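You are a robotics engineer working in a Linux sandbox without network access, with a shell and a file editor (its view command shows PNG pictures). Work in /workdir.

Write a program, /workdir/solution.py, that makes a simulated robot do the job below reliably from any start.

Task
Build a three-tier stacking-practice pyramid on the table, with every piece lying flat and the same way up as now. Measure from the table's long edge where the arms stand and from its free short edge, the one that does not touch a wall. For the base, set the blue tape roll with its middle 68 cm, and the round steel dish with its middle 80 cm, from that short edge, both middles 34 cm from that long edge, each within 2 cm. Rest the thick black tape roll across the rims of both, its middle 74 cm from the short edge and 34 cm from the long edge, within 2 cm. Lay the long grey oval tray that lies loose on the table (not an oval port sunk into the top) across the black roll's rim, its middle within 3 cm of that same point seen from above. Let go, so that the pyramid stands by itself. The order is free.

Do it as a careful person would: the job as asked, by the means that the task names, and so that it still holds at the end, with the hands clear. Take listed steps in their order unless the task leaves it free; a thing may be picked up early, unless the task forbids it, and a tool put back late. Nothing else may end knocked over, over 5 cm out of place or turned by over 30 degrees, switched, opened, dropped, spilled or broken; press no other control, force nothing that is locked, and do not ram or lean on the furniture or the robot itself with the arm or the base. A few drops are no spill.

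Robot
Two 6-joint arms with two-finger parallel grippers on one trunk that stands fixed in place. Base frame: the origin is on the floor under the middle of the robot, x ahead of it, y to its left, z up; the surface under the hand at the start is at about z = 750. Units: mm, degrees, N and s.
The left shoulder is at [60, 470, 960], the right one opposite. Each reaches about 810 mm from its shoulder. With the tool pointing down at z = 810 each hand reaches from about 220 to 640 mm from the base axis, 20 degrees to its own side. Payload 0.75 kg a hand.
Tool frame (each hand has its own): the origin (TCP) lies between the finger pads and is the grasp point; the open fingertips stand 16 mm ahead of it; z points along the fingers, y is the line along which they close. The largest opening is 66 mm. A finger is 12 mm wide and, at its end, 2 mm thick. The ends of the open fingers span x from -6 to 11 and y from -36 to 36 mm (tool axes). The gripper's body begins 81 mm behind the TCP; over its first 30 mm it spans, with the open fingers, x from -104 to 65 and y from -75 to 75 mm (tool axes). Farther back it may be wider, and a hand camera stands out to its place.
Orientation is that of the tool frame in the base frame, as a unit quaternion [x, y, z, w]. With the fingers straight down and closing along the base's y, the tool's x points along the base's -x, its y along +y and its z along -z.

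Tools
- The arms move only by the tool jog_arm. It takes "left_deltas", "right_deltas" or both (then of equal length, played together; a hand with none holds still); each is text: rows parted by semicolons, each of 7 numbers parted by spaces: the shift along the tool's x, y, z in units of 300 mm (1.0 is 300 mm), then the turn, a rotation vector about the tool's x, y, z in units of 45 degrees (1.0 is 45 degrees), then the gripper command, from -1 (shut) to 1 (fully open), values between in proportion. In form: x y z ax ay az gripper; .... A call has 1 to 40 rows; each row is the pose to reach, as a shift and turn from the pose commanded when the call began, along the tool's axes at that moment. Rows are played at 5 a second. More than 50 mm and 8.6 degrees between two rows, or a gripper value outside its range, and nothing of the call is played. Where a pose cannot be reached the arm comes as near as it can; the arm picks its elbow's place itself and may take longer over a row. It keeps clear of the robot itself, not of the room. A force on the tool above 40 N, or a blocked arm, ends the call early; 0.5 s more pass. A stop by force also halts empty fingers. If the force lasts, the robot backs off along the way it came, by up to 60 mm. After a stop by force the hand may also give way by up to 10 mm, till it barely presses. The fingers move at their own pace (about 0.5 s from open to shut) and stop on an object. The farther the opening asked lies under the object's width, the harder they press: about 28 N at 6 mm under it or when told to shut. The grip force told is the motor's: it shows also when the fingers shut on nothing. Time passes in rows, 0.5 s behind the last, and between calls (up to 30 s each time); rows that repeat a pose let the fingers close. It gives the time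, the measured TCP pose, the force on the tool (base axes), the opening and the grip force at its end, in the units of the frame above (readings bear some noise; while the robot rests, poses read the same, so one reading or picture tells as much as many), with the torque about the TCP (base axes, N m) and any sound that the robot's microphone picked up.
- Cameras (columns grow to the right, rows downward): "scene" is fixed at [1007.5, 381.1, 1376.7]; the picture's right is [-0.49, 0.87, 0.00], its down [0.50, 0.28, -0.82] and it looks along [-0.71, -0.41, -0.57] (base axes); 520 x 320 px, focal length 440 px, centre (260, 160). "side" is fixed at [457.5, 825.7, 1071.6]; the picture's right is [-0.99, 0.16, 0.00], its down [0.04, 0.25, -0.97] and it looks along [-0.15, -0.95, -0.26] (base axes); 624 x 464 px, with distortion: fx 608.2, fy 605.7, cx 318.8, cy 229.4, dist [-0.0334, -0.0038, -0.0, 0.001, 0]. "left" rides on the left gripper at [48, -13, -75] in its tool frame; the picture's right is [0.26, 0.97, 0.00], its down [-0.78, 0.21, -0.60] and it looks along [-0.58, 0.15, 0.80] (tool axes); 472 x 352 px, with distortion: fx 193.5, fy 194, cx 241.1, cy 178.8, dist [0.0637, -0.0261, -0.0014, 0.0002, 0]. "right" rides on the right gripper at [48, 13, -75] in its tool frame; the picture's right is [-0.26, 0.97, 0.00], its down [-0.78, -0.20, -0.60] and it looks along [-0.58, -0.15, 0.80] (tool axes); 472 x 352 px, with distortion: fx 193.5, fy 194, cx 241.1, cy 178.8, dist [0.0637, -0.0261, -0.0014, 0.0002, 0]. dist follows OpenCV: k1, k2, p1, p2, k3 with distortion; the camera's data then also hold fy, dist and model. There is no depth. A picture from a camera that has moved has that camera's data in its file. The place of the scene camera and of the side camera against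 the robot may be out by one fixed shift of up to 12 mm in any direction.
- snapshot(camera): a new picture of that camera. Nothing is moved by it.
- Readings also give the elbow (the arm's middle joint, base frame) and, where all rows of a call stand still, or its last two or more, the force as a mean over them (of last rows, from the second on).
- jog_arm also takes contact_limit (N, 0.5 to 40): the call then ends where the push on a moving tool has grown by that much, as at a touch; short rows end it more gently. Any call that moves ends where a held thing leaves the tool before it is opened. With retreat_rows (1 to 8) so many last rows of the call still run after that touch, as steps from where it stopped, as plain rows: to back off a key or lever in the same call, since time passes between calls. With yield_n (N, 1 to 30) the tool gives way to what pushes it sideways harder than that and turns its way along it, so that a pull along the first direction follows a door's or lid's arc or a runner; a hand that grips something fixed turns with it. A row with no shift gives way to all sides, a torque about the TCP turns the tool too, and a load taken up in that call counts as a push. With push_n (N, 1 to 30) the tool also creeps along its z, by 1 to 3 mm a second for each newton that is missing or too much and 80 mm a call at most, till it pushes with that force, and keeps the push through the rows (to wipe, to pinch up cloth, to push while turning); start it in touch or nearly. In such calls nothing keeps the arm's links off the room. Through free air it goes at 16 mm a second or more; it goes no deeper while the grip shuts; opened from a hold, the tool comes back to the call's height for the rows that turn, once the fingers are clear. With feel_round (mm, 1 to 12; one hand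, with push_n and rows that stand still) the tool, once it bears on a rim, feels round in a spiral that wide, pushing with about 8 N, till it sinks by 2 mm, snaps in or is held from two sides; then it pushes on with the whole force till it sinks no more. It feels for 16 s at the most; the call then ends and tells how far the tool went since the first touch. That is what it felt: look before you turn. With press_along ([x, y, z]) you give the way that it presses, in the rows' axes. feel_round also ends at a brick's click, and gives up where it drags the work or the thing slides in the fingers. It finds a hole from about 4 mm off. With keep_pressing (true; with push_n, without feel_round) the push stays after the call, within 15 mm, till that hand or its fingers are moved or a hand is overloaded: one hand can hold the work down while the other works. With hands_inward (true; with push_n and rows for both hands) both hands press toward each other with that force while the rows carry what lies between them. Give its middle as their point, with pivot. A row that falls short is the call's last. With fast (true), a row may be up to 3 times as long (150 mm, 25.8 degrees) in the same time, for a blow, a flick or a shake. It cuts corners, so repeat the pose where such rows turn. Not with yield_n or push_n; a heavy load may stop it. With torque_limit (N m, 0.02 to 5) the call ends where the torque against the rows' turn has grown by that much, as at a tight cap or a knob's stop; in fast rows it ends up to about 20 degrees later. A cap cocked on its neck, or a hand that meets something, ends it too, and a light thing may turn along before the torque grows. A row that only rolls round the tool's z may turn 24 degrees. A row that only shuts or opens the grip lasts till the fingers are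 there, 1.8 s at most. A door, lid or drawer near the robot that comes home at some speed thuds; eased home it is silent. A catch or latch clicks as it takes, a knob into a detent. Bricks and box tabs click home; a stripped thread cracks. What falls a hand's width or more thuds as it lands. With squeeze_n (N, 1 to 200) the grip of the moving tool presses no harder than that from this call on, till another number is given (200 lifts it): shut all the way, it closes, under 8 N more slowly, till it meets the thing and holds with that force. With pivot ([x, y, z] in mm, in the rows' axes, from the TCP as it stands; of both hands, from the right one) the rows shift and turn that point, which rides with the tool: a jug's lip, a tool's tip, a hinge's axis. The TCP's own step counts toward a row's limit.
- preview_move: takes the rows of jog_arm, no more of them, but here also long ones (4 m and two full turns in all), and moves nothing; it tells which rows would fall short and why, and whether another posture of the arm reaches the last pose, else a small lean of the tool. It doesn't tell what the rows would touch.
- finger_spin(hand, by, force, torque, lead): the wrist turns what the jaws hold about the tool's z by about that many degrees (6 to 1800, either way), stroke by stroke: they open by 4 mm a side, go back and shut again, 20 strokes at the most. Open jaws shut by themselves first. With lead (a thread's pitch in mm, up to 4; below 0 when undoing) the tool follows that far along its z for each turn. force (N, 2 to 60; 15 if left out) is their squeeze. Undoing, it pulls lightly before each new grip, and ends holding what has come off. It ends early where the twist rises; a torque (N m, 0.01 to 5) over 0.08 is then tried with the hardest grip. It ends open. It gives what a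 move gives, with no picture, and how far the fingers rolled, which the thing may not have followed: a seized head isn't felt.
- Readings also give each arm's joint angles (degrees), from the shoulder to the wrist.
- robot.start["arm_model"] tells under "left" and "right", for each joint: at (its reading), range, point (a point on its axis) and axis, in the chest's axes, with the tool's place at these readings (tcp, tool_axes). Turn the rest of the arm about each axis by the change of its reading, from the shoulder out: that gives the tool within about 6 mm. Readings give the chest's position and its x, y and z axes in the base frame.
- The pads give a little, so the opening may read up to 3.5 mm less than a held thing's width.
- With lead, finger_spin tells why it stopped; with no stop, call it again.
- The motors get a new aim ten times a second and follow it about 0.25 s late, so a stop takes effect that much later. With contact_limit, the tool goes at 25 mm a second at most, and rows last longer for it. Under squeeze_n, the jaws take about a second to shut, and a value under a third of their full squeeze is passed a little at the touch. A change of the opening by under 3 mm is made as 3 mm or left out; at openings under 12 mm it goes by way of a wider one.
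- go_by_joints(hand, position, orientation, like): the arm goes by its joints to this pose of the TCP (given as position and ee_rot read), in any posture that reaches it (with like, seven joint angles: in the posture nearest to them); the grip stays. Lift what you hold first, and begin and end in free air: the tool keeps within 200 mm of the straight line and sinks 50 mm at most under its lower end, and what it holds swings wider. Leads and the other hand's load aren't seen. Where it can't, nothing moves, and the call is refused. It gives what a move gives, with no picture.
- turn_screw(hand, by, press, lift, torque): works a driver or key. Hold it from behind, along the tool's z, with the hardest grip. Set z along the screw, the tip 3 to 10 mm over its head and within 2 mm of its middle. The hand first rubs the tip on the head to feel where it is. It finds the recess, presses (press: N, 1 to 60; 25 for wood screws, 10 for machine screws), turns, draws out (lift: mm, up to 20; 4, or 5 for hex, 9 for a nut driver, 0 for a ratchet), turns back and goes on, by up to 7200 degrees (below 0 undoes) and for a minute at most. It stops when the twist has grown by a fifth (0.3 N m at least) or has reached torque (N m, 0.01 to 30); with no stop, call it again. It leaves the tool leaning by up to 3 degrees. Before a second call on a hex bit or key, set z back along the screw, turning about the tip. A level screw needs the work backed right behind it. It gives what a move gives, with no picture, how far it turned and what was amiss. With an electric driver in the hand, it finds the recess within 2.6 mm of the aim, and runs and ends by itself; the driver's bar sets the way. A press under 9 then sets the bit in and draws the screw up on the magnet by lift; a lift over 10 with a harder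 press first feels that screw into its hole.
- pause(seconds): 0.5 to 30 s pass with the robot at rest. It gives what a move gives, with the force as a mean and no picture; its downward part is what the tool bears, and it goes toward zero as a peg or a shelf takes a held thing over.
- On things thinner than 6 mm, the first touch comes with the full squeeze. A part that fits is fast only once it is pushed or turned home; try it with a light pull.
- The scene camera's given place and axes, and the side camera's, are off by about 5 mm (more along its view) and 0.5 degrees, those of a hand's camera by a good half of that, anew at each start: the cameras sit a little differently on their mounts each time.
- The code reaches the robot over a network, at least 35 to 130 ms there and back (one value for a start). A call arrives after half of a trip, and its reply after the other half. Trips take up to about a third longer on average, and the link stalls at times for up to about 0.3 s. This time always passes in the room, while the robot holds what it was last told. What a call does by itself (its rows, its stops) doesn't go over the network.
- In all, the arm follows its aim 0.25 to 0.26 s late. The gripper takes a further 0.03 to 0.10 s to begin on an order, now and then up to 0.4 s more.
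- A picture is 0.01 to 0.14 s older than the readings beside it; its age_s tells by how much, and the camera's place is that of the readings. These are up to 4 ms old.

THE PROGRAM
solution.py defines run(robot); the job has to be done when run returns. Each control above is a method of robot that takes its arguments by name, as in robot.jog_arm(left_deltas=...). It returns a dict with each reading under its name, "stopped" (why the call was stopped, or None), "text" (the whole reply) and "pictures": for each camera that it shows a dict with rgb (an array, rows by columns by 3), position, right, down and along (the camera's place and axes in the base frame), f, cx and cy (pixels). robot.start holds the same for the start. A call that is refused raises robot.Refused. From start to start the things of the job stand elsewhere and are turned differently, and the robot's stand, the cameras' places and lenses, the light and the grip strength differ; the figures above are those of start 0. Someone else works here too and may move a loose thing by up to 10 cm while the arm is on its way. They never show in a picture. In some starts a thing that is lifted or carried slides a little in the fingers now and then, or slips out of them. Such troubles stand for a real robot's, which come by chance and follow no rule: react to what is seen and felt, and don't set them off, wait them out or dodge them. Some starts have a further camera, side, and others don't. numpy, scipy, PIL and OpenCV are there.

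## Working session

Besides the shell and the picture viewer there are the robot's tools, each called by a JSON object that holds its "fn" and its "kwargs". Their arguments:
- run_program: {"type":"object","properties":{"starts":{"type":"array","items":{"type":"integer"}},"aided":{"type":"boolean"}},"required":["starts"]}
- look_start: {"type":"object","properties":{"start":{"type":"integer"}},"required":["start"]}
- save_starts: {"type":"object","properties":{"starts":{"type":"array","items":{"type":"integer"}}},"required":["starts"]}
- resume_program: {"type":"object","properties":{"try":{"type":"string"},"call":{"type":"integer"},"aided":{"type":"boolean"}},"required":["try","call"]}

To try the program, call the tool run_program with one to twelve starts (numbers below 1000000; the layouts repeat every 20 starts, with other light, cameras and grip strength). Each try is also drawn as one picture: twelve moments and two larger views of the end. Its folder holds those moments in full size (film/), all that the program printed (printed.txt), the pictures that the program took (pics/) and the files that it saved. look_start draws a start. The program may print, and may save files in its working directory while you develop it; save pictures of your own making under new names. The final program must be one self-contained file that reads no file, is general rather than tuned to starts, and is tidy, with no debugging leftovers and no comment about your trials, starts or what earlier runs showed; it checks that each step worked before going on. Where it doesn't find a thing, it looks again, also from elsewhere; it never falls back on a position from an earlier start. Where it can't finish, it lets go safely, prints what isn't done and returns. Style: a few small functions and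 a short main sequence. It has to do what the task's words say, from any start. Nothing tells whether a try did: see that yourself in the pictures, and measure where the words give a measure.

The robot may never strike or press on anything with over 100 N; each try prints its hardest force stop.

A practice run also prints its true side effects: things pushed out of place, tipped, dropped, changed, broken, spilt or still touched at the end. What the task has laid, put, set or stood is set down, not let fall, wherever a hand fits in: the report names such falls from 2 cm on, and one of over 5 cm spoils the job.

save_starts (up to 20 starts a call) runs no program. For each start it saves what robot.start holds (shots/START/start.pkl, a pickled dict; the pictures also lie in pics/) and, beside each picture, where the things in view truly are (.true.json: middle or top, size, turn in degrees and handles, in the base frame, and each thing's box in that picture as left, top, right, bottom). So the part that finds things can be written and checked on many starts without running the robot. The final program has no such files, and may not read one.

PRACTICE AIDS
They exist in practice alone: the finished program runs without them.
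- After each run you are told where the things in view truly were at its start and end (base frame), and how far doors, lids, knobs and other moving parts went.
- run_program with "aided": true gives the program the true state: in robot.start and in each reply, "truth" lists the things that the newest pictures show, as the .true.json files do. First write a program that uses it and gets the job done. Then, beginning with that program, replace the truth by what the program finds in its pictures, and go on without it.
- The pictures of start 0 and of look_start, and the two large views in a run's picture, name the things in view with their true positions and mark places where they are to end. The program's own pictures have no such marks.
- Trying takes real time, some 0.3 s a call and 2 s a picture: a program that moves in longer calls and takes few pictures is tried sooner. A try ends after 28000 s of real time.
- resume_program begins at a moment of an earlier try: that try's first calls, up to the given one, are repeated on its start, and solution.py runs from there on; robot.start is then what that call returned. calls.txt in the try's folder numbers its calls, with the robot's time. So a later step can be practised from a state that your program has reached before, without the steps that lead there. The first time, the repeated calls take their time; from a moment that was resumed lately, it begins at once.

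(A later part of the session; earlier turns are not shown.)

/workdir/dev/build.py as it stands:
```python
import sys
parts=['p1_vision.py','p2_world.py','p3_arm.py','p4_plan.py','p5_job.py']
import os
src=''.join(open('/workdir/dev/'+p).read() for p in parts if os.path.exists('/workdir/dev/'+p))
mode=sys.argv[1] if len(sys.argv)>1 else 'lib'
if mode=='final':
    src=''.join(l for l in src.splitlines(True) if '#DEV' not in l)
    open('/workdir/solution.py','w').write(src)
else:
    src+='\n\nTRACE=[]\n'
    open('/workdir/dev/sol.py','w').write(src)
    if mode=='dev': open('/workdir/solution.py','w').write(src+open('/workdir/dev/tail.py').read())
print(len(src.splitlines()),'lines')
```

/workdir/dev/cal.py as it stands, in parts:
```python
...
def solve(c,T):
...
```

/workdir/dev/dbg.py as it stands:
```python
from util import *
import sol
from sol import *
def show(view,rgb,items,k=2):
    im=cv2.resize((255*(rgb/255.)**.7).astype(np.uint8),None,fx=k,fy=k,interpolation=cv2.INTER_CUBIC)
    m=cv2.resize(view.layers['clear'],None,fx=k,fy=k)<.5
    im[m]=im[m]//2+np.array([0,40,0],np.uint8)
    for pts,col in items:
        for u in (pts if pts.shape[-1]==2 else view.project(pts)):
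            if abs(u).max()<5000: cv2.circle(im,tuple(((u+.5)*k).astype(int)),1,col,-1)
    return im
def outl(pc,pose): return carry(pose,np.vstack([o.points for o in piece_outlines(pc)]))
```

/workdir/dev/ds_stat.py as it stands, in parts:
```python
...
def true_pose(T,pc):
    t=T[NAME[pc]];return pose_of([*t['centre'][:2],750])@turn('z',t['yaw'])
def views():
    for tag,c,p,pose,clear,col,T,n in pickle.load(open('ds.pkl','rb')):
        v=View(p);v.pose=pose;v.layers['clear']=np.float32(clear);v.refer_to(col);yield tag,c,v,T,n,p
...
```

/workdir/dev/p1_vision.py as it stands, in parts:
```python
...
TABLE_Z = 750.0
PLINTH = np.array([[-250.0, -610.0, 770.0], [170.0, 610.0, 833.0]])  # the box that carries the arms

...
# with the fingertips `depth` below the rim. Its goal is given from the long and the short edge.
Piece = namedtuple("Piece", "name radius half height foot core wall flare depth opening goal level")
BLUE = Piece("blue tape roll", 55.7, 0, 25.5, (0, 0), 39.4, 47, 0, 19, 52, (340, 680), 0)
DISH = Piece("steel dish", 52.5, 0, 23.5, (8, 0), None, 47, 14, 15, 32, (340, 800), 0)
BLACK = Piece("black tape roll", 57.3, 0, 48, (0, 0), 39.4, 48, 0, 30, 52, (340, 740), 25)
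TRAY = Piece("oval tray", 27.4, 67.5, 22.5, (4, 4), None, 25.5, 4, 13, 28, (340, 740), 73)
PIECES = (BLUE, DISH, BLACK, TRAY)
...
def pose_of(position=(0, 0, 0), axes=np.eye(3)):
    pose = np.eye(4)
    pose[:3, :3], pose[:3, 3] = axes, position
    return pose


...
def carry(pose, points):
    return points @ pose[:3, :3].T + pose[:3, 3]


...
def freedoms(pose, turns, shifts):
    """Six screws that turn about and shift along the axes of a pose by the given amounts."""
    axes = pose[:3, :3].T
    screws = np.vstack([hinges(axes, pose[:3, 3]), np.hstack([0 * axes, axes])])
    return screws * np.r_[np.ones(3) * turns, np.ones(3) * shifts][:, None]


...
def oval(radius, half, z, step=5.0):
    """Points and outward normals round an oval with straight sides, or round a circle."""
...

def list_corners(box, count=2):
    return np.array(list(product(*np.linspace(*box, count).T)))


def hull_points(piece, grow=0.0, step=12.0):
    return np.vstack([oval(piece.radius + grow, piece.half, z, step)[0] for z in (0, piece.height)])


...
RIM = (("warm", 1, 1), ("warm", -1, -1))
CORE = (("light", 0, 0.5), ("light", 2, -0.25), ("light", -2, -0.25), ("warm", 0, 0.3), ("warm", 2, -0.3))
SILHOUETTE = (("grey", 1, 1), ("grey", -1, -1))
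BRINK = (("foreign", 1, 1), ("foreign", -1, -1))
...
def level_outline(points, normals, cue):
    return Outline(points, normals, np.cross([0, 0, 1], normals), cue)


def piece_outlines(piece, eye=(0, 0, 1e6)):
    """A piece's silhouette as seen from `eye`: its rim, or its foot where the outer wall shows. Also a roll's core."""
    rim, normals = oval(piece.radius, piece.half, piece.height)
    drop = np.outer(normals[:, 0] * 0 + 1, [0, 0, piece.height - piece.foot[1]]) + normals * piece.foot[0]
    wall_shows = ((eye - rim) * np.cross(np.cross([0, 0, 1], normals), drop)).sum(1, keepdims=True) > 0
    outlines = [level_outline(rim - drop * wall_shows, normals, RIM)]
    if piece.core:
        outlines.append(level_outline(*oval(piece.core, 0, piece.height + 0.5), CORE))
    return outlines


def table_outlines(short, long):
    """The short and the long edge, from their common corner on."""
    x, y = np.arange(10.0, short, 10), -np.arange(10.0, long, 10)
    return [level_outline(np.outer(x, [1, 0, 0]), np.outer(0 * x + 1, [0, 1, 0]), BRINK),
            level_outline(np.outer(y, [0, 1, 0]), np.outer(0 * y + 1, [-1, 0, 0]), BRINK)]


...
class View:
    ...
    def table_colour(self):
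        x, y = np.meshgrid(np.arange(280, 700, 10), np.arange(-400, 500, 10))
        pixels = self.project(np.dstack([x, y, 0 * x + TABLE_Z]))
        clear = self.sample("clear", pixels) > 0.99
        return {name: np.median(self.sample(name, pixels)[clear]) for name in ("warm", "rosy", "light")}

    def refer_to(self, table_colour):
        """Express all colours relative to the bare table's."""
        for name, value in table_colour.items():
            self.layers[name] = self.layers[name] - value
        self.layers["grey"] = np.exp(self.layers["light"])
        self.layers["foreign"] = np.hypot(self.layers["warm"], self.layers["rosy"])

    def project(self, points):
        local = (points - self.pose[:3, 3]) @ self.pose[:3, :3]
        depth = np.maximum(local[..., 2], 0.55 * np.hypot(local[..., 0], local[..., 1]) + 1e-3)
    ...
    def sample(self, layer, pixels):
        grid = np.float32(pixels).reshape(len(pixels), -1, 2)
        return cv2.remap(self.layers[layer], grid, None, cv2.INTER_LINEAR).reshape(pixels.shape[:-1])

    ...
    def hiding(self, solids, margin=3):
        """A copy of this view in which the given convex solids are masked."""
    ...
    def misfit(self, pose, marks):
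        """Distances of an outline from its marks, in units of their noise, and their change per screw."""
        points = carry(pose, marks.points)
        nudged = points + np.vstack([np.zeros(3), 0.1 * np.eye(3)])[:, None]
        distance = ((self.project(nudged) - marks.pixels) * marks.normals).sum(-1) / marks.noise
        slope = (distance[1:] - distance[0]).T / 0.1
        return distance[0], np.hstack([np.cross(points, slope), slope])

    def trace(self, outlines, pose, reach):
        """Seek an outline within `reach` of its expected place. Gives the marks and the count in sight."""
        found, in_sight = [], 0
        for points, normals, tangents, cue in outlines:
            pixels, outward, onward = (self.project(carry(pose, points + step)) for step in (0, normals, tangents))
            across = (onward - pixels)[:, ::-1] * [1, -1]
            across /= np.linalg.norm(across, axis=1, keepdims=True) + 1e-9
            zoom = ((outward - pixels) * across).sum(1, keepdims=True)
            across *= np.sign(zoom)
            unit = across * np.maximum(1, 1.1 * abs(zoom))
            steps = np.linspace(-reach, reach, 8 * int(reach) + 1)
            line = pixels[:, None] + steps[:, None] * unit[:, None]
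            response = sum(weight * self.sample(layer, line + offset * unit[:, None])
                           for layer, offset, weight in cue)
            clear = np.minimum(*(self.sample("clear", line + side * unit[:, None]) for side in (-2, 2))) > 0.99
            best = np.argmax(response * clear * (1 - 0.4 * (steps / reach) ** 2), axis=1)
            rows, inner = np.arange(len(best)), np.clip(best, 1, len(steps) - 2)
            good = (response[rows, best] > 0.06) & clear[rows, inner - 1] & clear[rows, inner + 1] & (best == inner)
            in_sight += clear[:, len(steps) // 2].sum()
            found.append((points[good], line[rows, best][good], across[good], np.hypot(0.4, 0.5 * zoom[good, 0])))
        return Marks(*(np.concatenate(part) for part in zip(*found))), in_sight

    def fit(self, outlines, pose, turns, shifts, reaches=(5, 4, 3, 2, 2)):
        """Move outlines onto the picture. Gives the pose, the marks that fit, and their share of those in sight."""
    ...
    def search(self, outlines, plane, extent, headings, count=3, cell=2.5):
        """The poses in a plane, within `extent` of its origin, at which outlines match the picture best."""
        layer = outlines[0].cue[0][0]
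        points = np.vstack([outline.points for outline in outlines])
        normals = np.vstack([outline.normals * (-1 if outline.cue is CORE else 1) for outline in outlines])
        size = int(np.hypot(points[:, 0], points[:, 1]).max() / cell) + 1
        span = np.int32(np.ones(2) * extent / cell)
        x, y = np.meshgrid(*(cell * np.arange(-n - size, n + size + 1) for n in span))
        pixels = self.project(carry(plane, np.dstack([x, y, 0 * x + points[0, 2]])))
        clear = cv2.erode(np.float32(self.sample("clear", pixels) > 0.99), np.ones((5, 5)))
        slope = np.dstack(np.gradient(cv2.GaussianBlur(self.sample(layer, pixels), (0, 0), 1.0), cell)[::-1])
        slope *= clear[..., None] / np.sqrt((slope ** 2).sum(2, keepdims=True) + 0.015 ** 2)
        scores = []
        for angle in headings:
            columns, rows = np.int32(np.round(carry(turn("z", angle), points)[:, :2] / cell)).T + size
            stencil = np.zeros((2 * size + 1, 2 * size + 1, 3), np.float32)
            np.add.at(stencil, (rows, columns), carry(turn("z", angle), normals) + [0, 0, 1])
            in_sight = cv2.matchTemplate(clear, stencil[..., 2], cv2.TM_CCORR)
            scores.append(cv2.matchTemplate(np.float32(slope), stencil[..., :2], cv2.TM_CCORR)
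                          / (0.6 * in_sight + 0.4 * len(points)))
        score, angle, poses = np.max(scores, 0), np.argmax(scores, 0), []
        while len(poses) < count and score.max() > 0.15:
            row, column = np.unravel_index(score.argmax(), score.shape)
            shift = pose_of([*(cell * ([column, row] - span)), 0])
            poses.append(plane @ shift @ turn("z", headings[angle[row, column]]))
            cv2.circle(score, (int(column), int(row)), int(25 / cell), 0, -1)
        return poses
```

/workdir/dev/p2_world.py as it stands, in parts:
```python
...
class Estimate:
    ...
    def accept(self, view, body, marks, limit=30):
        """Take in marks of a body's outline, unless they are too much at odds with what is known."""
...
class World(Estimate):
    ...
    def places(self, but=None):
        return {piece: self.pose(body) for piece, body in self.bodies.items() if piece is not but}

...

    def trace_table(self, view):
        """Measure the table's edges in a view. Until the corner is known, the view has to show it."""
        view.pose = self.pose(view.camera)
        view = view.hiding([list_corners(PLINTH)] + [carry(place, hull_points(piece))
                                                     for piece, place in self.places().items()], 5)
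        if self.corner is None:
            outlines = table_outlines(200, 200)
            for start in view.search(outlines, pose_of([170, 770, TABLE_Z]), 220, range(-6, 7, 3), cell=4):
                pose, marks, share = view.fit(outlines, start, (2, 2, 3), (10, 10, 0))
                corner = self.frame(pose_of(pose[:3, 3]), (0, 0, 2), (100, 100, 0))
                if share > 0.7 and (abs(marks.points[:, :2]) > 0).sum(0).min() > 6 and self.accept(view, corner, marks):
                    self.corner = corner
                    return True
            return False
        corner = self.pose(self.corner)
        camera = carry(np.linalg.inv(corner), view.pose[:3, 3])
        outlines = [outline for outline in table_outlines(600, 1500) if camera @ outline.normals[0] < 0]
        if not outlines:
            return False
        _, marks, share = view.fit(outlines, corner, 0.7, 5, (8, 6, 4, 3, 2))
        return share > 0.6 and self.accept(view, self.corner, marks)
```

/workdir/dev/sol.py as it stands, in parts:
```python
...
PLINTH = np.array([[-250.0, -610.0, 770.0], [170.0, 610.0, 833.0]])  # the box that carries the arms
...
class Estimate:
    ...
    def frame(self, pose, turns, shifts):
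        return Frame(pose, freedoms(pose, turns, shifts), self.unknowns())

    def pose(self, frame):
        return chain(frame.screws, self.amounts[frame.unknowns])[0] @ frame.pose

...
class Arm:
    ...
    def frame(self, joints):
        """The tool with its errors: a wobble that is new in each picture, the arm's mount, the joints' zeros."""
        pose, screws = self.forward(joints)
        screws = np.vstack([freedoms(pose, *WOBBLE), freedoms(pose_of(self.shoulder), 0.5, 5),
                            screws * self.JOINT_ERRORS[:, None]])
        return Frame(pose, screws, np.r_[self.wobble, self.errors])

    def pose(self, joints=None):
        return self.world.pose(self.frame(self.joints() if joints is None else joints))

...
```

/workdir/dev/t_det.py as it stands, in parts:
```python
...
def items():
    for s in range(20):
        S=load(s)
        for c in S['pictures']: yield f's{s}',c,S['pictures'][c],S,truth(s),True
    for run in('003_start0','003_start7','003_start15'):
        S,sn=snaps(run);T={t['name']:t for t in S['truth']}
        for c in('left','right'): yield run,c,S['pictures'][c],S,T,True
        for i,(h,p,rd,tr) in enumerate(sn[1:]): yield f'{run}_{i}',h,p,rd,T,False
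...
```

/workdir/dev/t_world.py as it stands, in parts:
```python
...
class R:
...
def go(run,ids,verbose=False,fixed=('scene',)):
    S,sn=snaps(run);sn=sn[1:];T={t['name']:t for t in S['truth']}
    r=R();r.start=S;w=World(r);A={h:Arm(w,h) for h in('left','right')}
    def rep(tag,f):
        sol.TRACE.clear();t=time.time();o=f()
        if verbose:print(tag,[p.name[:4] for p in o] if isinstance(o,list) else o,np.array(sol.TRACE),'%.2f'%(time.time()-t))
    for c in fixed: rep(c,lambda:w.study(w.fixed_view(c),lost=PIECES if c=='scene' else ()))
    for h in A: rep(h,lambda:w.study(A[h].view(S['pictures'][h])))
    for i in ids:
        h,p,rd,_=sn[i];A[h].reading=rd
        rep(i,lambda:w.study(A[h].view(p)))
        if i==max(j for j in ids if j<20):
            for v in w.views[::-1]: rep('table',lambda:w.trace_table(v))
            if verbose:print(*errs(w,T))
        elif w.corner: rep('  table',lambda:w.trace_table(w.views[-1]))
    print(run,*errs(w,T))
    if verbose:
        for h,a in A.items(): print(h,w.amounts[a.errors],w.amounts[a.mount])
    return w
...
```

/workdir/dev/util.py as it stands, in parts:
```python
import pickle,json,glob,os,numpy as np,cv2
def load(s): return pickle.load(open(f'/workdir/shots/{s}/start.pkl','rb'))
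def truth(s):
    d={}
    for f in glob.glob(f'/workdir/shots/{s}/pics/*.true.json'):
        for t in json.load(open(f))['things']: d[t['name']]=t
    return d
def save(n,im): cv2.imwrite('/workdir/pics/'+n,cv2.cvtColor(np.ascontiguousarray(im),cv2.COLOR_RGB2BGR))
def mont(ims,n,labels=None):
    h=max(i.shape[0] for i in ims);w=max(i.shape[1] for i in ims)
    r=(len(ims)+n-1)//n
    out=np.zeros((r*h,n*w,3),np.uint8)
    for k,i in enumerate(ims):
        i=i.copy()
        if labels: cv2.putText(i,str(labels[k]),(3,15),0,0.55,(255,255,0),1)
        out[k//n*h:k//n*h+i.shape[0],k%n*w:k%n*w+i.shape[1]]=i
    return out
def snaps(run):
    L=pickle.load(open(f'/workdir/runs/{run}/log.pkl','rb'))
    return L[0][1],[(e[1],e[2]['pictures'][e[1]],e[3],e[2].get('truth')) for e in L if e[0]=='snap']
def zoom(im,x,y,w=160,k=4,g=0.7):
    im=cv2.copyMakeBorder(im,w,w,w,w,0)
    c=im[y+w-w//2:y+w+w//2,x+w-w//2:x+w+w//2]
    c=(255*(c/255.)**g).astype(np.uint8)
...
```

View /workdir/pics/a.png

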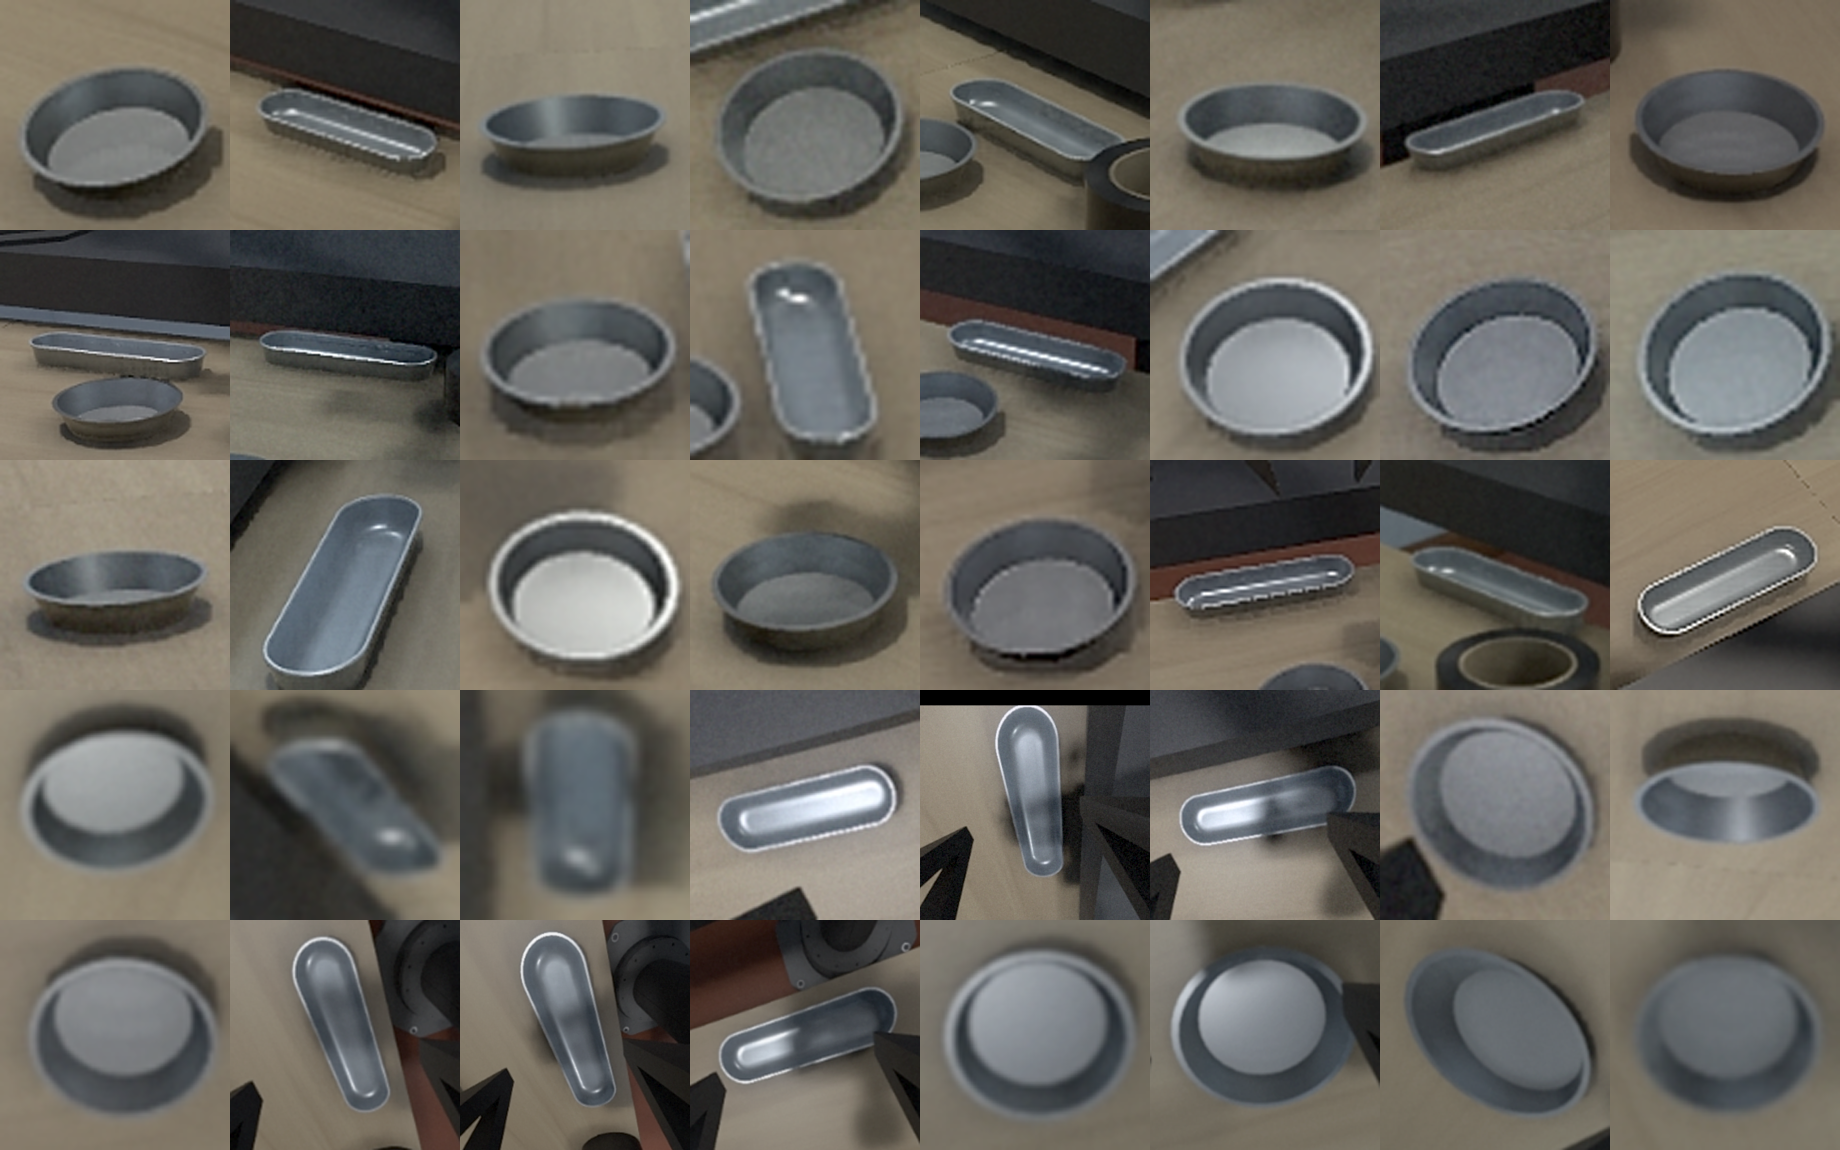

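```bash
cd /workdir/dev && python - <<'E'
s=open('p1_vision.py').read()
a=s.index('def piece_outlines');b=s.index('def table_outlines')
s=s[:a]+'''def piece_outlines(piece, eye=(0, 0, 1e6)):
    """The edges of a piece's top that show from `eye`, given in the piece's frame."""
    rim, normals = oval(piece.radius, piece.half, piece.height)
    if not piece.core:
        return [level_outline(rim, normals, RIM + LIP)]
    near = ((eye - rim) * normals).sum(1) > 0.2 * (eye[2] - piece.height)
    return [level_outline(rim[~near], normals[~near], RIM), level_outline(rim[near], normals[near], SHOULDER),
            level_outline(*oval(piece.core, 0, piece.height), CORE)]


'''+s[b:]
s=s.replace('"name radius half height foot core wall','"name radius half height core wall')
s=s.replace('(0, 0), 39.4','39.4').replace('(8, 0), None','None').replace('(4, 4), None','None')
s=s.replace('''CORE = (''','''LIP = (("light", -1, 0.5), ("light", 1, -0.25), ("light", -3, -0.25))
SHOULDER = (("light", -1, 0.5), ("light", 1, -0.5))
CORE = (''')
s=s.replace("for points, normals, tangents, cue in outlines:\n","for points, normals, tangents, cue in outlines:\n            if not len(points):\n                continue\n")
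open('p1_vision.py','w').write(s)
E
python build.py
cat > ds3.py <<'E'
from ds_stat import *
from scipy.optimize import least_squares
# joint fit of edge dims and cameras
V=list(views());rows=[]
keys={}
data=[]
for tag,c,v,T,n,p in V:
    if n<2:continue
    M=[]
    for pc in PIECES:
        P=true_pose(T,pc);vv=v.hiding(carry(true_pose(T,o),hull_points(o)) for o in PIECES if o.height>pc.height+10)
        for o in piece_outlines(pc,carry(np.linalg.inv(P),v.pose[:3,3])):
            if not len(o.points):continue
            m,ins=vv.trace([o],P,3)
            if len(m.points)<5:continue
            d,s=v.misfit(P,m);nr=m.points.copy();nr[:,2]=0;nr[:,0]-=np.clip(nr[:,0],-pc.half,pc.half);nr/=np.linalg.norm(nr,axis=1)[:,None];nr=nr@P[:3,:3].T
            k=keys.setdefault((pc.name,'core' if o.cue is CORE else 'near' if o.cue is SHOULDER else 'rim'),len(keys))
            M.append((k,d,s,np.c_[(s[:,3:]*nr).sum(1),s[:,5],1/m.noise],ins,m.noise))
    if M:data.append((M,freedoms(v.pose,.3,3)))
K=len(keys);x=np.zeros(3*K);cam=np.zeros((len(data),6))
for it in range(8):
    H=np.diag(np.tile([1,1,10.],K));g=H@x;R={}
    for j,(M,scr) in enumerate(data):
        A=np.vstack([np.pad(a,((0,0),(3*k,3*(K-k-1)))) for k,d,s,a,_,_ in M]);B=np.vstack([-s@scr.T for k,d,s,a,_,_ in M]);d=np.concatenate([m[1] for m in M])
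        r=d+A@x+B@cam[j];w=.2/(1+(r/1.5)**2)
        Bi=np.linalg.inv(B.T*w@B+np.eye(6));cam[j]-=Bi@(B.T*w@r+cam[j]);r=d+A@x+B@cam[j]
        AB=A.T*w@B;H+=A.T*w@A-AB@Bi@AB.T;g+=A.T*w@r
        i=0
        for m in M: e=R.setdefault(m[0],[[],0,[]]);e[0]+=list(r[i:i+len(m[1])]);e[1]+=m[4];e[2].append(np.median(r[i:i+len(m[1])]*m[5]));i+=len(m[1])
    x-=np.linalg.solve(H,g)
for k,i in keys.items():print(k,'dr dz dpx',x[3*i:3*i+3],'rms %.2f'%np.std(R[i][0]),'in2 %.2f'%((abs(np.array(R[i][0]))<2).sum()/R[i][1]),'bias sd px %.2f'%np.std(R[i][2]))
E
python ds3.py
```

```text
527 lines
('blue tape roll', 'rim') dr dz dpx [ 0.13 -0.41  0.07] rms 1.00 in2 0.94 bias sd px 0.20
('blue tape roll', 'near') dr dz dpx [ 0.15 -0.52  0.1 ] rms 0.88 in2 0.90 bias sd px 0.15
('blue tape roll', 'core') dr dz dpx [ 0.51 -0.17 -0.17] rms 0.65 in2 0.99 bias sd px 0.12
('steel dish', 'rim') dr dz dpx [ 0.59 -0.85  0.85] rms 0.75 in2 0.97 bias sd px 0.15
('black tape roll', 'rim') dr dz dpx [-0.27 -0.2  -0.19] rms 1.49 in2 0.81 bias sd px 0.40
('black tape roll', 'near') dr dz dpx [-0.06 -0.01  0.17] rms 0.90 in2 0.81 bias sd px 0.12
('black tape roll', 'core') dr dz dpx [ 0.12  0.42 -0.08] rms 0.55 in2 1.00 bias sd px 0.10
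('oval tray', 'rim') dr dz dpx [-0.75 -0.21  0.71] rms 0.74 in2 0.98 bias sd px 0.12
```

```bash
cd /workdir/dev && python - <<'E'
s=open('p1_vision.py').read()
a=s.index('LIP = (');b=s.index('SILHOUETTE = ')
s=s[:a]+'''SHOULDER = (("light", -1, 0.5), ("light", 1, -0.5))
BRIGHT_LINE = (("light", 0, 0.5), ("light", 2, -0.25), ("light", -2, -0.25))
LIP = BRIGHT_LINE + (("warm", 0, -1), ("warm", 2, 1))
CORE = BRIGHT_LINE + (("warm", 0, 0.3), ("warm", 2, -0.3))
'''+s[b:]
s=s.replace("RIM + LIP","LIP").replace("layer = outlines[0].cue[0][0]","layer = outlines[0].cue[-1][0]")
s=s.replace('55.7, 0, 25.5, 39.4','55.8, 0, 25.1, 39.6').replace('57.3, 0, 48, 39.4','57.2, 0, 48.1, 39.4').replace('52.5, 0, 23.5','52.3, 0, 22.8').replace('27.4, 67.5, 22.5','26.0, 67.5, 22.4')
s=s.replace("np.hypot(0.4, 0.5 * zoom","np.hypot(0.45, 0.5 * zoom")
open('p1_vision.py','w').write(s)
E
python build.py; python ds3.py; python t_world.py 003_start15
```

```text
528 lines
('blue tape roll', 'rim') dr dz dpx [ 0.06 -0.18  0.08] rms 0.90 in2 0.95 bias sd px 0.19
('blue tape roll', 'near') dr dz dpx [ 0.03 -0.26  0.09] rms 0.75 in2 0.91 bias sd px 0.16
('blue tape roll', 'core') dr dz dpx [ 0.32  0.11 -0.17] rms 0.60 in2 0.99 bias sd px 0.12
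('steel dish', 'rim') dr dz dpx [ 0.73 -0.32  0.01] rms 0.68 in2 0.98 bias sd px 0.15
('black tape roll', 'rim') dr dz dpx [-0.18 -0.36 -0.18] rms 1.37 in2 0.82 bias sd px 0.40
('black tape roll', 'near') dr dz dpx [ 0.04 -0.12  0.18] rms 0.90 in2 0.81 bias sd px 0.14
('black tape roll', 'core') dr dz dpx [ 0.12  0.25 -0.08] rms 0.50 in2 1.00 bias sd px 0.10
('oval tray', 'rim') dr dz dpx [ 0.37 -0.2  -0.13] rms 0.60 in2 0.99 bias sd px 0.13
fingers 0.9558823529411765 65
fingers 1.0 68
003_start0 [-231.3    0.5 -232.     0.3 -232.8    0.5 -231.8   -0.1] [235.   -0.6] -0.0519593106363882
fingers 0.9852941176470589 67
fingers 1.0 68
003_start7 [-3.2 -0.6 -4.2 -1.4 -5.  -1.2 -4.2 -1.5] [6.7 2.1] -0.17267608511327365
scene ['oval', 'blac', 'stee', 'blue'] [ 3.8 10.2  6.9  5.3] 0.47
fingers 0.9852941176470589 67
left ['blac', 'stee', 'blue'] [ 4.   9.7 16.6 12.8] 0.18
fingers 0.9852941176470589 67
right ['oval', 'stee'] [2.  3.5 2.6] 0.06
0 ['blac', 'stee', 'blue'] [8.3 3.5 4.9] 0.12
1 ['oval', 'blac', 'blue'] [ 2.7 10.5  5. ] 0.05
2 ['blac', 'stee', 'blue'] [7.3 4.5 6.9] 0.13
3 ['oval', 'blac', 'stee'] [4.9 7.7 3. ] 0.04
4 ['stee'] [4.1] 0.12
5 ['stee'] [2.6] 0.12
6 ['blac'] [12.2] 0.12
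7 ['blac'] [9.2] 0.12
8 ['blac', 'stee', 'blue'] [ 7.7 17.9 11.5] 0.13
9 ['blue'] [4.9] 0.13
10 ['blue'] [5.2] 0.11
11 ['oval', 'blac', 'stee', 'blue'] [ 2.8 13.1 13.9  6.3] 0.05
12 ['oval', 'blac', 'stee', 'blue'] [   3.1   11.4 6468.    50.7    2.3   19.1] 0.07
13 ['oval', 'blac', 'stee', 'blue'] [   1.3   10.7 2050.4    2.1    5.6] 0.09
14 ['blue'] [5.5] 0.11
15 ['blue'] [9.] 0.10
16 [] [] 0.09
17 [] [] 0.09
18 [] [] 0.09
19 [] [] 0.11
table False [] 0.03
table False [] 0.03
table True [2.] 0.03
table False [] 0.01
table False [] 0.01
table True [4.8] 0.01
table False [] 0.00
table False [] 0.00
table False [] 0.00
table False [] 0.00
table False [] 0.00
table False [] 0.00
table False [] 0.00
table False [] 0.00
table False [] 0.00
table False [] 0.00
table False [] 0.00
table False [] 0.00
table False [] 0.00
table False [] 0.00
table False [] 0.00
table False [] 0.00
table False [] 0.00
[-227.9    2.1 -229.6   -0.  -229.4    2.9 -229.7   -0.3] [229.9  -8.5] -0.5514382291819716
20 ['oval', 'stee'] [1.2 3. ] 0.05
  table False [] 0.00
21 ['oval', 'blac', 'stee'] [ 2.7 18.9  4.1] 0.06
  table False [] 0.00
22 ['blac', 'stee'] [12.6  1.6] 0.15
  table False [] 0.00
23 ['blac', 'stee', 'blue'] [20.   3.5 13.2] 0.12
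  table False [] 0.01
24 [] [] 0.12
  table False [] 0.00
25 [] [] 0.10
  table False [] 0.00
26 ['oval', 'stee'] [1.2 4.5] 0.04
  table False [] 0.00
27 ['stee'] [3.2] 0.11
  table False [] 0.00
28 ['stee'] [17.4] 0.09
  table False [] 0.00
29 ['oval', 'blac', 'stee', 'blue'] [ 3.2 11.  16.5  9.3] 0.04
  table False [] 0.01
30 ['oval', 'blac', 'stee', 'blue'] [ 3.7 11.2 17.1 11.8] 0.04
  table False [] 0.00
31 ['oval', 'stee'] [ 4.2 15.8] 0.03
  table False [] 0.00
32 ['oval'] [2.5] 0.04
  table False [] 0.00
33 ['oval', 'blac', 'stee', 'blue'] [ 2.7  6.7 10.3  5.9] 0.04
  table False [] 0.01
003_start15 [-229.4    2.2 -230.7    0.3 -231.     1.  -230.4   -0.2] [231.3  -5.5] -0.08641743695289081
left [-0.2  0.3  0.4  1.  -0.1  0.4 -1.1 -0.6  0.8  1.8  0.2  1.7] [-0.5  0.1 -0.4  1.5 -0.5 -0.7]
right [-0.9  0.7 -0.  -0.9 -0.6 -0.   0.2  0.3 -0.9 -0.5 -0.2  1.3] [ 0.6 -0.3 -0.3  1.   0.5  0.5]
```

```bash
cd /workdir/dev && cat > d3.py <<'E'
from dbg import *
from t_world import *
ims=[]
for run in('003_start0','003_start15'):
  S,sn=snaps(run);sn=sn[1:];T={t['name']:t for t in S['truth']}
  x0,y0=T['left table side']['top'][0]-400,T['left table side']['top'][1]+740
  w=go(run,list(range(20)))
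  for i in (14,15,16,17,18,19):
    v=w.views[3+i];v.pose=w.pose(v.camera);v=v.hiding([list_corners(PLINTH)],5)
    pts=np.vstack([o.points for o in table_outlines(600,1500)])
    ims.append(show(v,sn[i][1]['rgb'],[(pts+[x0,y0,750],(0,255,255)),(carry(w.pose(w.corner),pts),(255,0,0))],1))
    if run=='003_start15' and i in(15,16,17,18): ims.append(np.uint8(np.dstack([np.clip(v.layers['foreign']*400,0,255)]*3)))
save('a.png',mont(ims,4))
E
python d3.py
```

```text
fingers 0.9558823529411765 65
fingers 1.0 68
003_start0 [-230.4    1.5 -231.4    0.6 -231.9    1.1 -231.4   -0. ] [234.1   1.1] -0.12347481574520493
fingers 0.9852941176470589 67
fingers 0.9852941176470589 67
003_start15 [-227.9    2.1 -229.6   -0.  -229.4    2.9 -229.7   -0.3] [229.9  -8.5] -0.5514382291819716
```

View /workdir/pics/a.png

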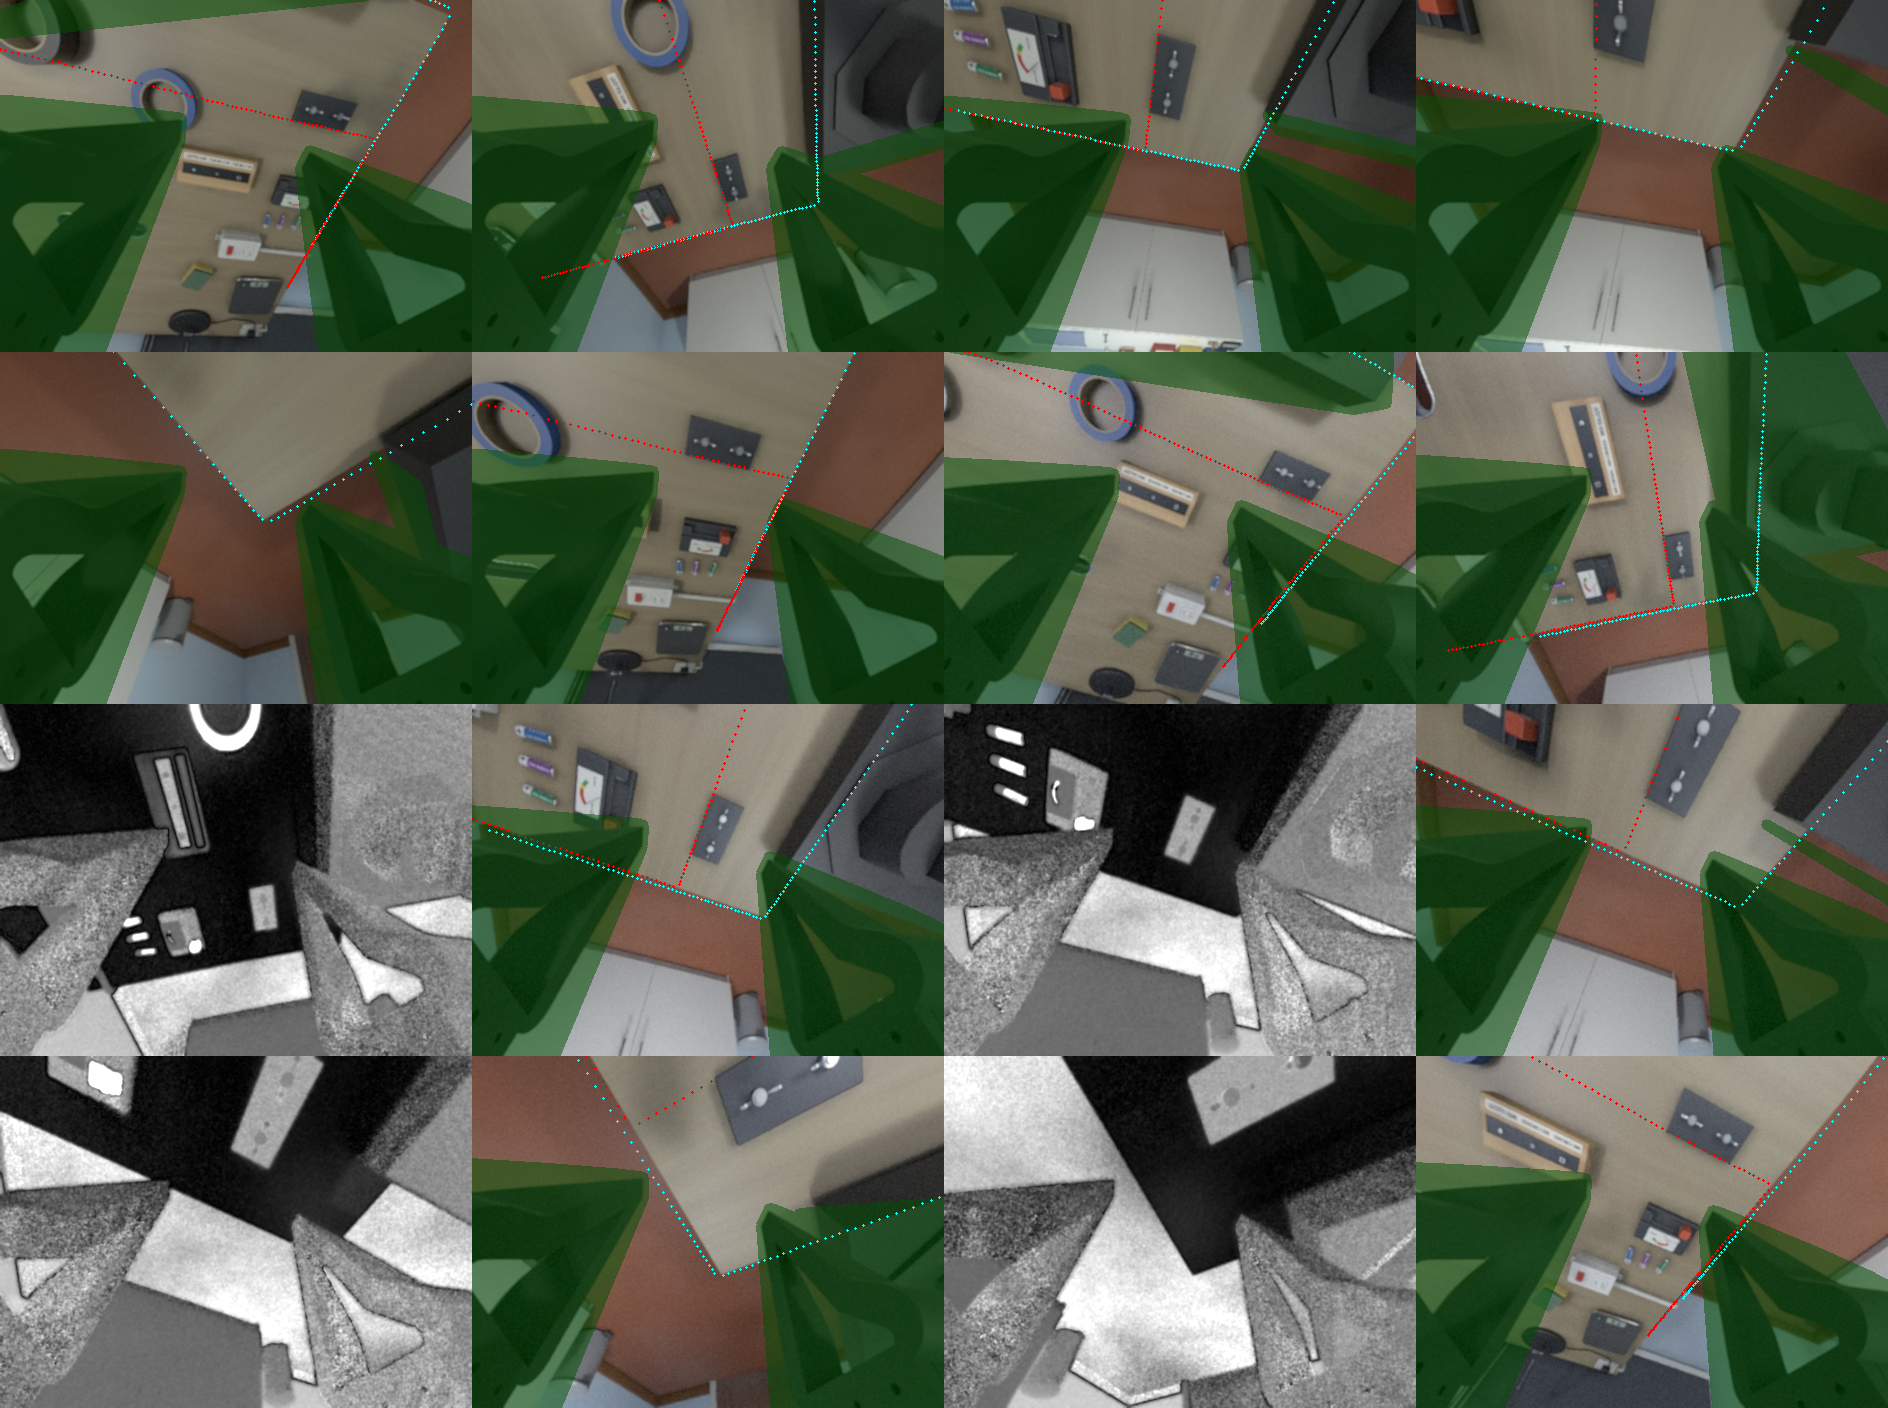

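```bash
cd /workdir/dev && python - <<'E'
s=open('p1_vision.py').read()
s=s.replace('''def list_corners(box, count=2):
    return np.array(list(product(*np.linspace(*box, count).T)))
''','''def box_points(box, counts):
    return np.array(list(product(*map(np.linspace, *box, counts))), float)


def table_points(x, y):
    return np.dstack(np.meshgrid(x, y, TABLE_Z))
''')
s=s.replace('''        x, y = np.meshgrid(np.arange(280, 700, 10), np.arange(-400, 500, 10))
        pixels = self.project(np.dstack([x, y, 0 * x + TABLE_Z]))
''','''        pixels = self.project(table_points(np.arange(280, 700, 10), np.arange(-400, 500, 10)))
''')
s=s.replace('''        self.layers["foreign"] = np.hypot(self.layers["warm"], self.layers["rosy"])
''','''        self.layers["foreign"] = np.hypot(self.layers["warm"], self.layers["rosy"])
        bare = (self.layers["foreign"] < 0.11) & (self.layers["light"] > -0.6) & (self.layers["clear"] > 0)
        self.layers["bare"] = cv2.erode(np.float32(bare), np.ones((3, 3)))
''')
s=s.replace("[[-250.0, -610.0, 770.0], [170.0, 610.0, 833.0]]","[[-100.0, -620.0, 770.0], [170.0, 620.0, 833.0]]")
open('p1_vision.py','w').write(s)
s=open('p2_world.py').read()
a=s.index('    def trace_table')
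s=s[:a]+'''    def bare_table(self, x, y):
        """Which points of a grid have been seen as bare table top."""
        points = table_points(x, y)
        for view in self.views:
            view.pose = self.pose(view.camera)
        return np.uint8(np.any([view.sample("bare", view.project(points)) > 0.99 for view in self.views], 0))

    def find_corner(self):
        """Place the corner where the bare table top ends, and measure both edges in the pictures so far."""
        x, y = np.arange(-50, 500, 3), np.arange(550, 1050, 3)
        rows, columns = np.nonzero(cv2.morphologyEx(self.bare_table(x, y), cv2.MORPH_OPEN, np.ones((11, 11))))
        if not len(rows):
            return False
        self.corner = self.frame(pose_of([x[columns.min()], y[rows.max()], TABLE_Z]), (0, 0, 1.5), (15, 15, 0))
        print('corner guess', self.corner.pose[:2, 3])  #DEV
        return min(sum(self.trace_edges(view) for view in self.views[::-1])) >= 10

    def trace_edges(self, view):
        """Measure the table's edges in a view. Gives the counts of marks on the short and on the long one."""
        view.pose, corner = self.pose(view.camera), self.pose(self.corner)
        view = view.hiding([box_points(PLINTH, (6, 40, 2))]
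                           + [carry(place, hull_points(piece)) for piece, place in self.places().items()])
        eye = carry(np.linalg.inv(corner), view.pose[:3, 3])
        outlines = [outline for outline in table_outlines(600, 1500) if eye @ outline.normals[0] < 0]
        if outlines:
            _, marks, share = view.fit(outlines, corner, (0.5, 0.5, 1.5), (8, 8, 2), (12, 8, 5, 3, 2))
            if share > 0.6 and self.accept(view, self.corner, marks):
                return np.count_nonzero(marks.points[:, :2], axis=0)
        return np.zeros(2, int)
'''
open('p2_world.py','w').write(s)
s=open('t_world.py').read()
s=s.replace("            for v in w.views[::-1]: rep('table',lambda:w.trace_table(v))","            rep('corner',w.find_corner)").replace('trace_table','trace_edges')
open('t_world.py','w').write(s)
E
sed -i "/print('fingers'/d" p3_arm.py; python build.py; python t_world.py 003_start15 | tail -42
cat > d4.py <<'E'
from dbg import *
from t_world import *
ims=[]
for run in('003_start0','003_start7','003_start15'):
  for ids in ([13,14,16,18,33],[2,13,14,15,16,18,22,33],[2,3,13,14,16,17,18,22,23,33]): w=go(run,ids)
  b=w.bare_table(np.arange(-50,900,2),np.arange(-600,1000,2))
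  ims.append(np.dstack([b*255]*3))
save('a.png',mont(ims,3))
E
python d4.py
```

```text
540 lines
12 ['oval', 'blac', 'stee', 'blue'] [   3.1   11.4 6468.    50.7    2.3   19.1] 0.06
13 ['oval', 'blac', 'stee', 'blue'] [   1.3   10.7 2050.4    2.1    5.6] 0.08
14 ['blue'] [5.5] 0.11
15 ['blue'] [9.] 0.10
16 [] [] 0.10
17 [] [] 0.10
18 [] [] 0.10
19 [] [] 0.13
corner guess [106. 736.]
corner True [2.6 2.1 1.4 3.1 3.3 2.2] 0.16
[ 0.1  2.  -1.6  0.  -1.4  3.2 -1.8 -0.3] [ 2.4 -7.1] -0.5785411470921474
20 ['oval', 'stee'] [1.4 3.3] 0.06
  table [0 0] [] 0.00
21 ['oval', 'blac', 'stee'] [ 2.9 19.3  4.2] 0.07
  table [0 0] [] 0.00
22 ['blac', 'stee'] [12.6  1.9] 0.16
  table [0 0] [] 0.00
23 ['blac', 'stee', 'blue'] [19.7  3.4 13.8] 0.13
  table [41  0] [10.4] 0.01
24 [] [] 0.14
  table [0 0] [] 0.00
25 [] [] 0.11
  table [0 0] [] 0.00
26 ['oval', 'stee'] [0.6 4.6] 0.04
  table [0 0] [] 0.00
27 ['stee'] [2.5] 0.14
  table [0 0] [] 0.00
28 ['stee'] [16.2] 0.13
  table [0 0] [] 0.00
29 ['oval', 'blac', 'stee', 'blue'] [ 3.5 10.1 15.4  8.7] 0.05
  table [0 0] [] 0.01
30 ['oval', 'blac', 'stee', 'blue'] [ 3.7 11.  16.1 11.9] 0.05
  table [0 0] [] 0.00
31 ['oval', 'stee'] [ 3.9 16.9] 0.04
  table [0 0] [] 0.00
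32 ['oval'] [2.5] 0.04
  table [0 0] [] 0.00
33 ['oval', 'blac', 'stee', 'blue'] [2.5 7.1 9.7 6.4] 0.05
  table [43  0] [5.8] 0.01
003_start15 [-1.4  2.3 -2.9  0.3 -3.1  1.1 -2.8 -0.2] [ 4.3 -5.5] -0.12871494667661115
left [-0.4  0.4  0.4  1.  -0.1  0.5 -1.1 -0.5  0.8  1.8  0.1  1.7] [-0.4  0.3 -0.4  1.4 -0.4 -0.7]
right [-0.7  0.5  0.  -0.9 -0.7 -0.1  0.2  0.4 -0.9 -0.5 -0.2  1.3] [ 0.6 -0.3 -0.3  1.   0.5  0.5]
corner guess [163. 745.]
003_start0 [-4.2  5.3 -5.4  3.4 -6.   4.6 -6.1  2.9] [ 8.1 -2.4] -0.12772555451421647
corner guess [163. 742.]
003_start0 [-5.   3.5 -5.9  1.8 -6.7  2.6 -6.   1.4] [ 6.9 -2.5] -0.023712632865575647
corner guess [163. 742.]
003_start0 [-5.   3.3 -5.7  1.5 -6.6  2.3 -5.8  1.3] [ 6.8 -1.8] -0.034199531165722684
corner guess [259. 841.]
003_start7 [-3.   2.5 -4.   1.8 -4.6  2.4 -4.7  1.3] [ 8.  -1.5] -0.23910850609413628
corner guess [259. 844.]
003_start7 [-2.5 -0.1 -3.5 -0.8 -3.5  0.2 -3.8 -0.6] [6.7 1.1] -0.21535057049472375
corner guess [259. 841.]
003_start7 [-2.6 -0.6 -3.5 -1.4 -3.7  0.  -3.9 -1.4] [6.4 1.4] -0.21084446741864285
corner guess [103. 736.]
003_start15 [-0.7  3.5 -2.6 -0.3 -3.1  2.1 -2.4 -1.2] [ 2.9 -5.2] -0.1464237258492363
corner guess [106. 736.]
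003_start15 [-1.5  3.  -2.9  0.  -3.5  1.5 -2.6 -1. ] [ 2.4 -4.2] -0.1875672422287571
corner guess [106. 739.]
003_start15 [-5.7  2.9 -6.2  0.1 -6.8  0.7 -5.2 -1.2] [ 3.7 -3.4] -0.002090804771271791
```

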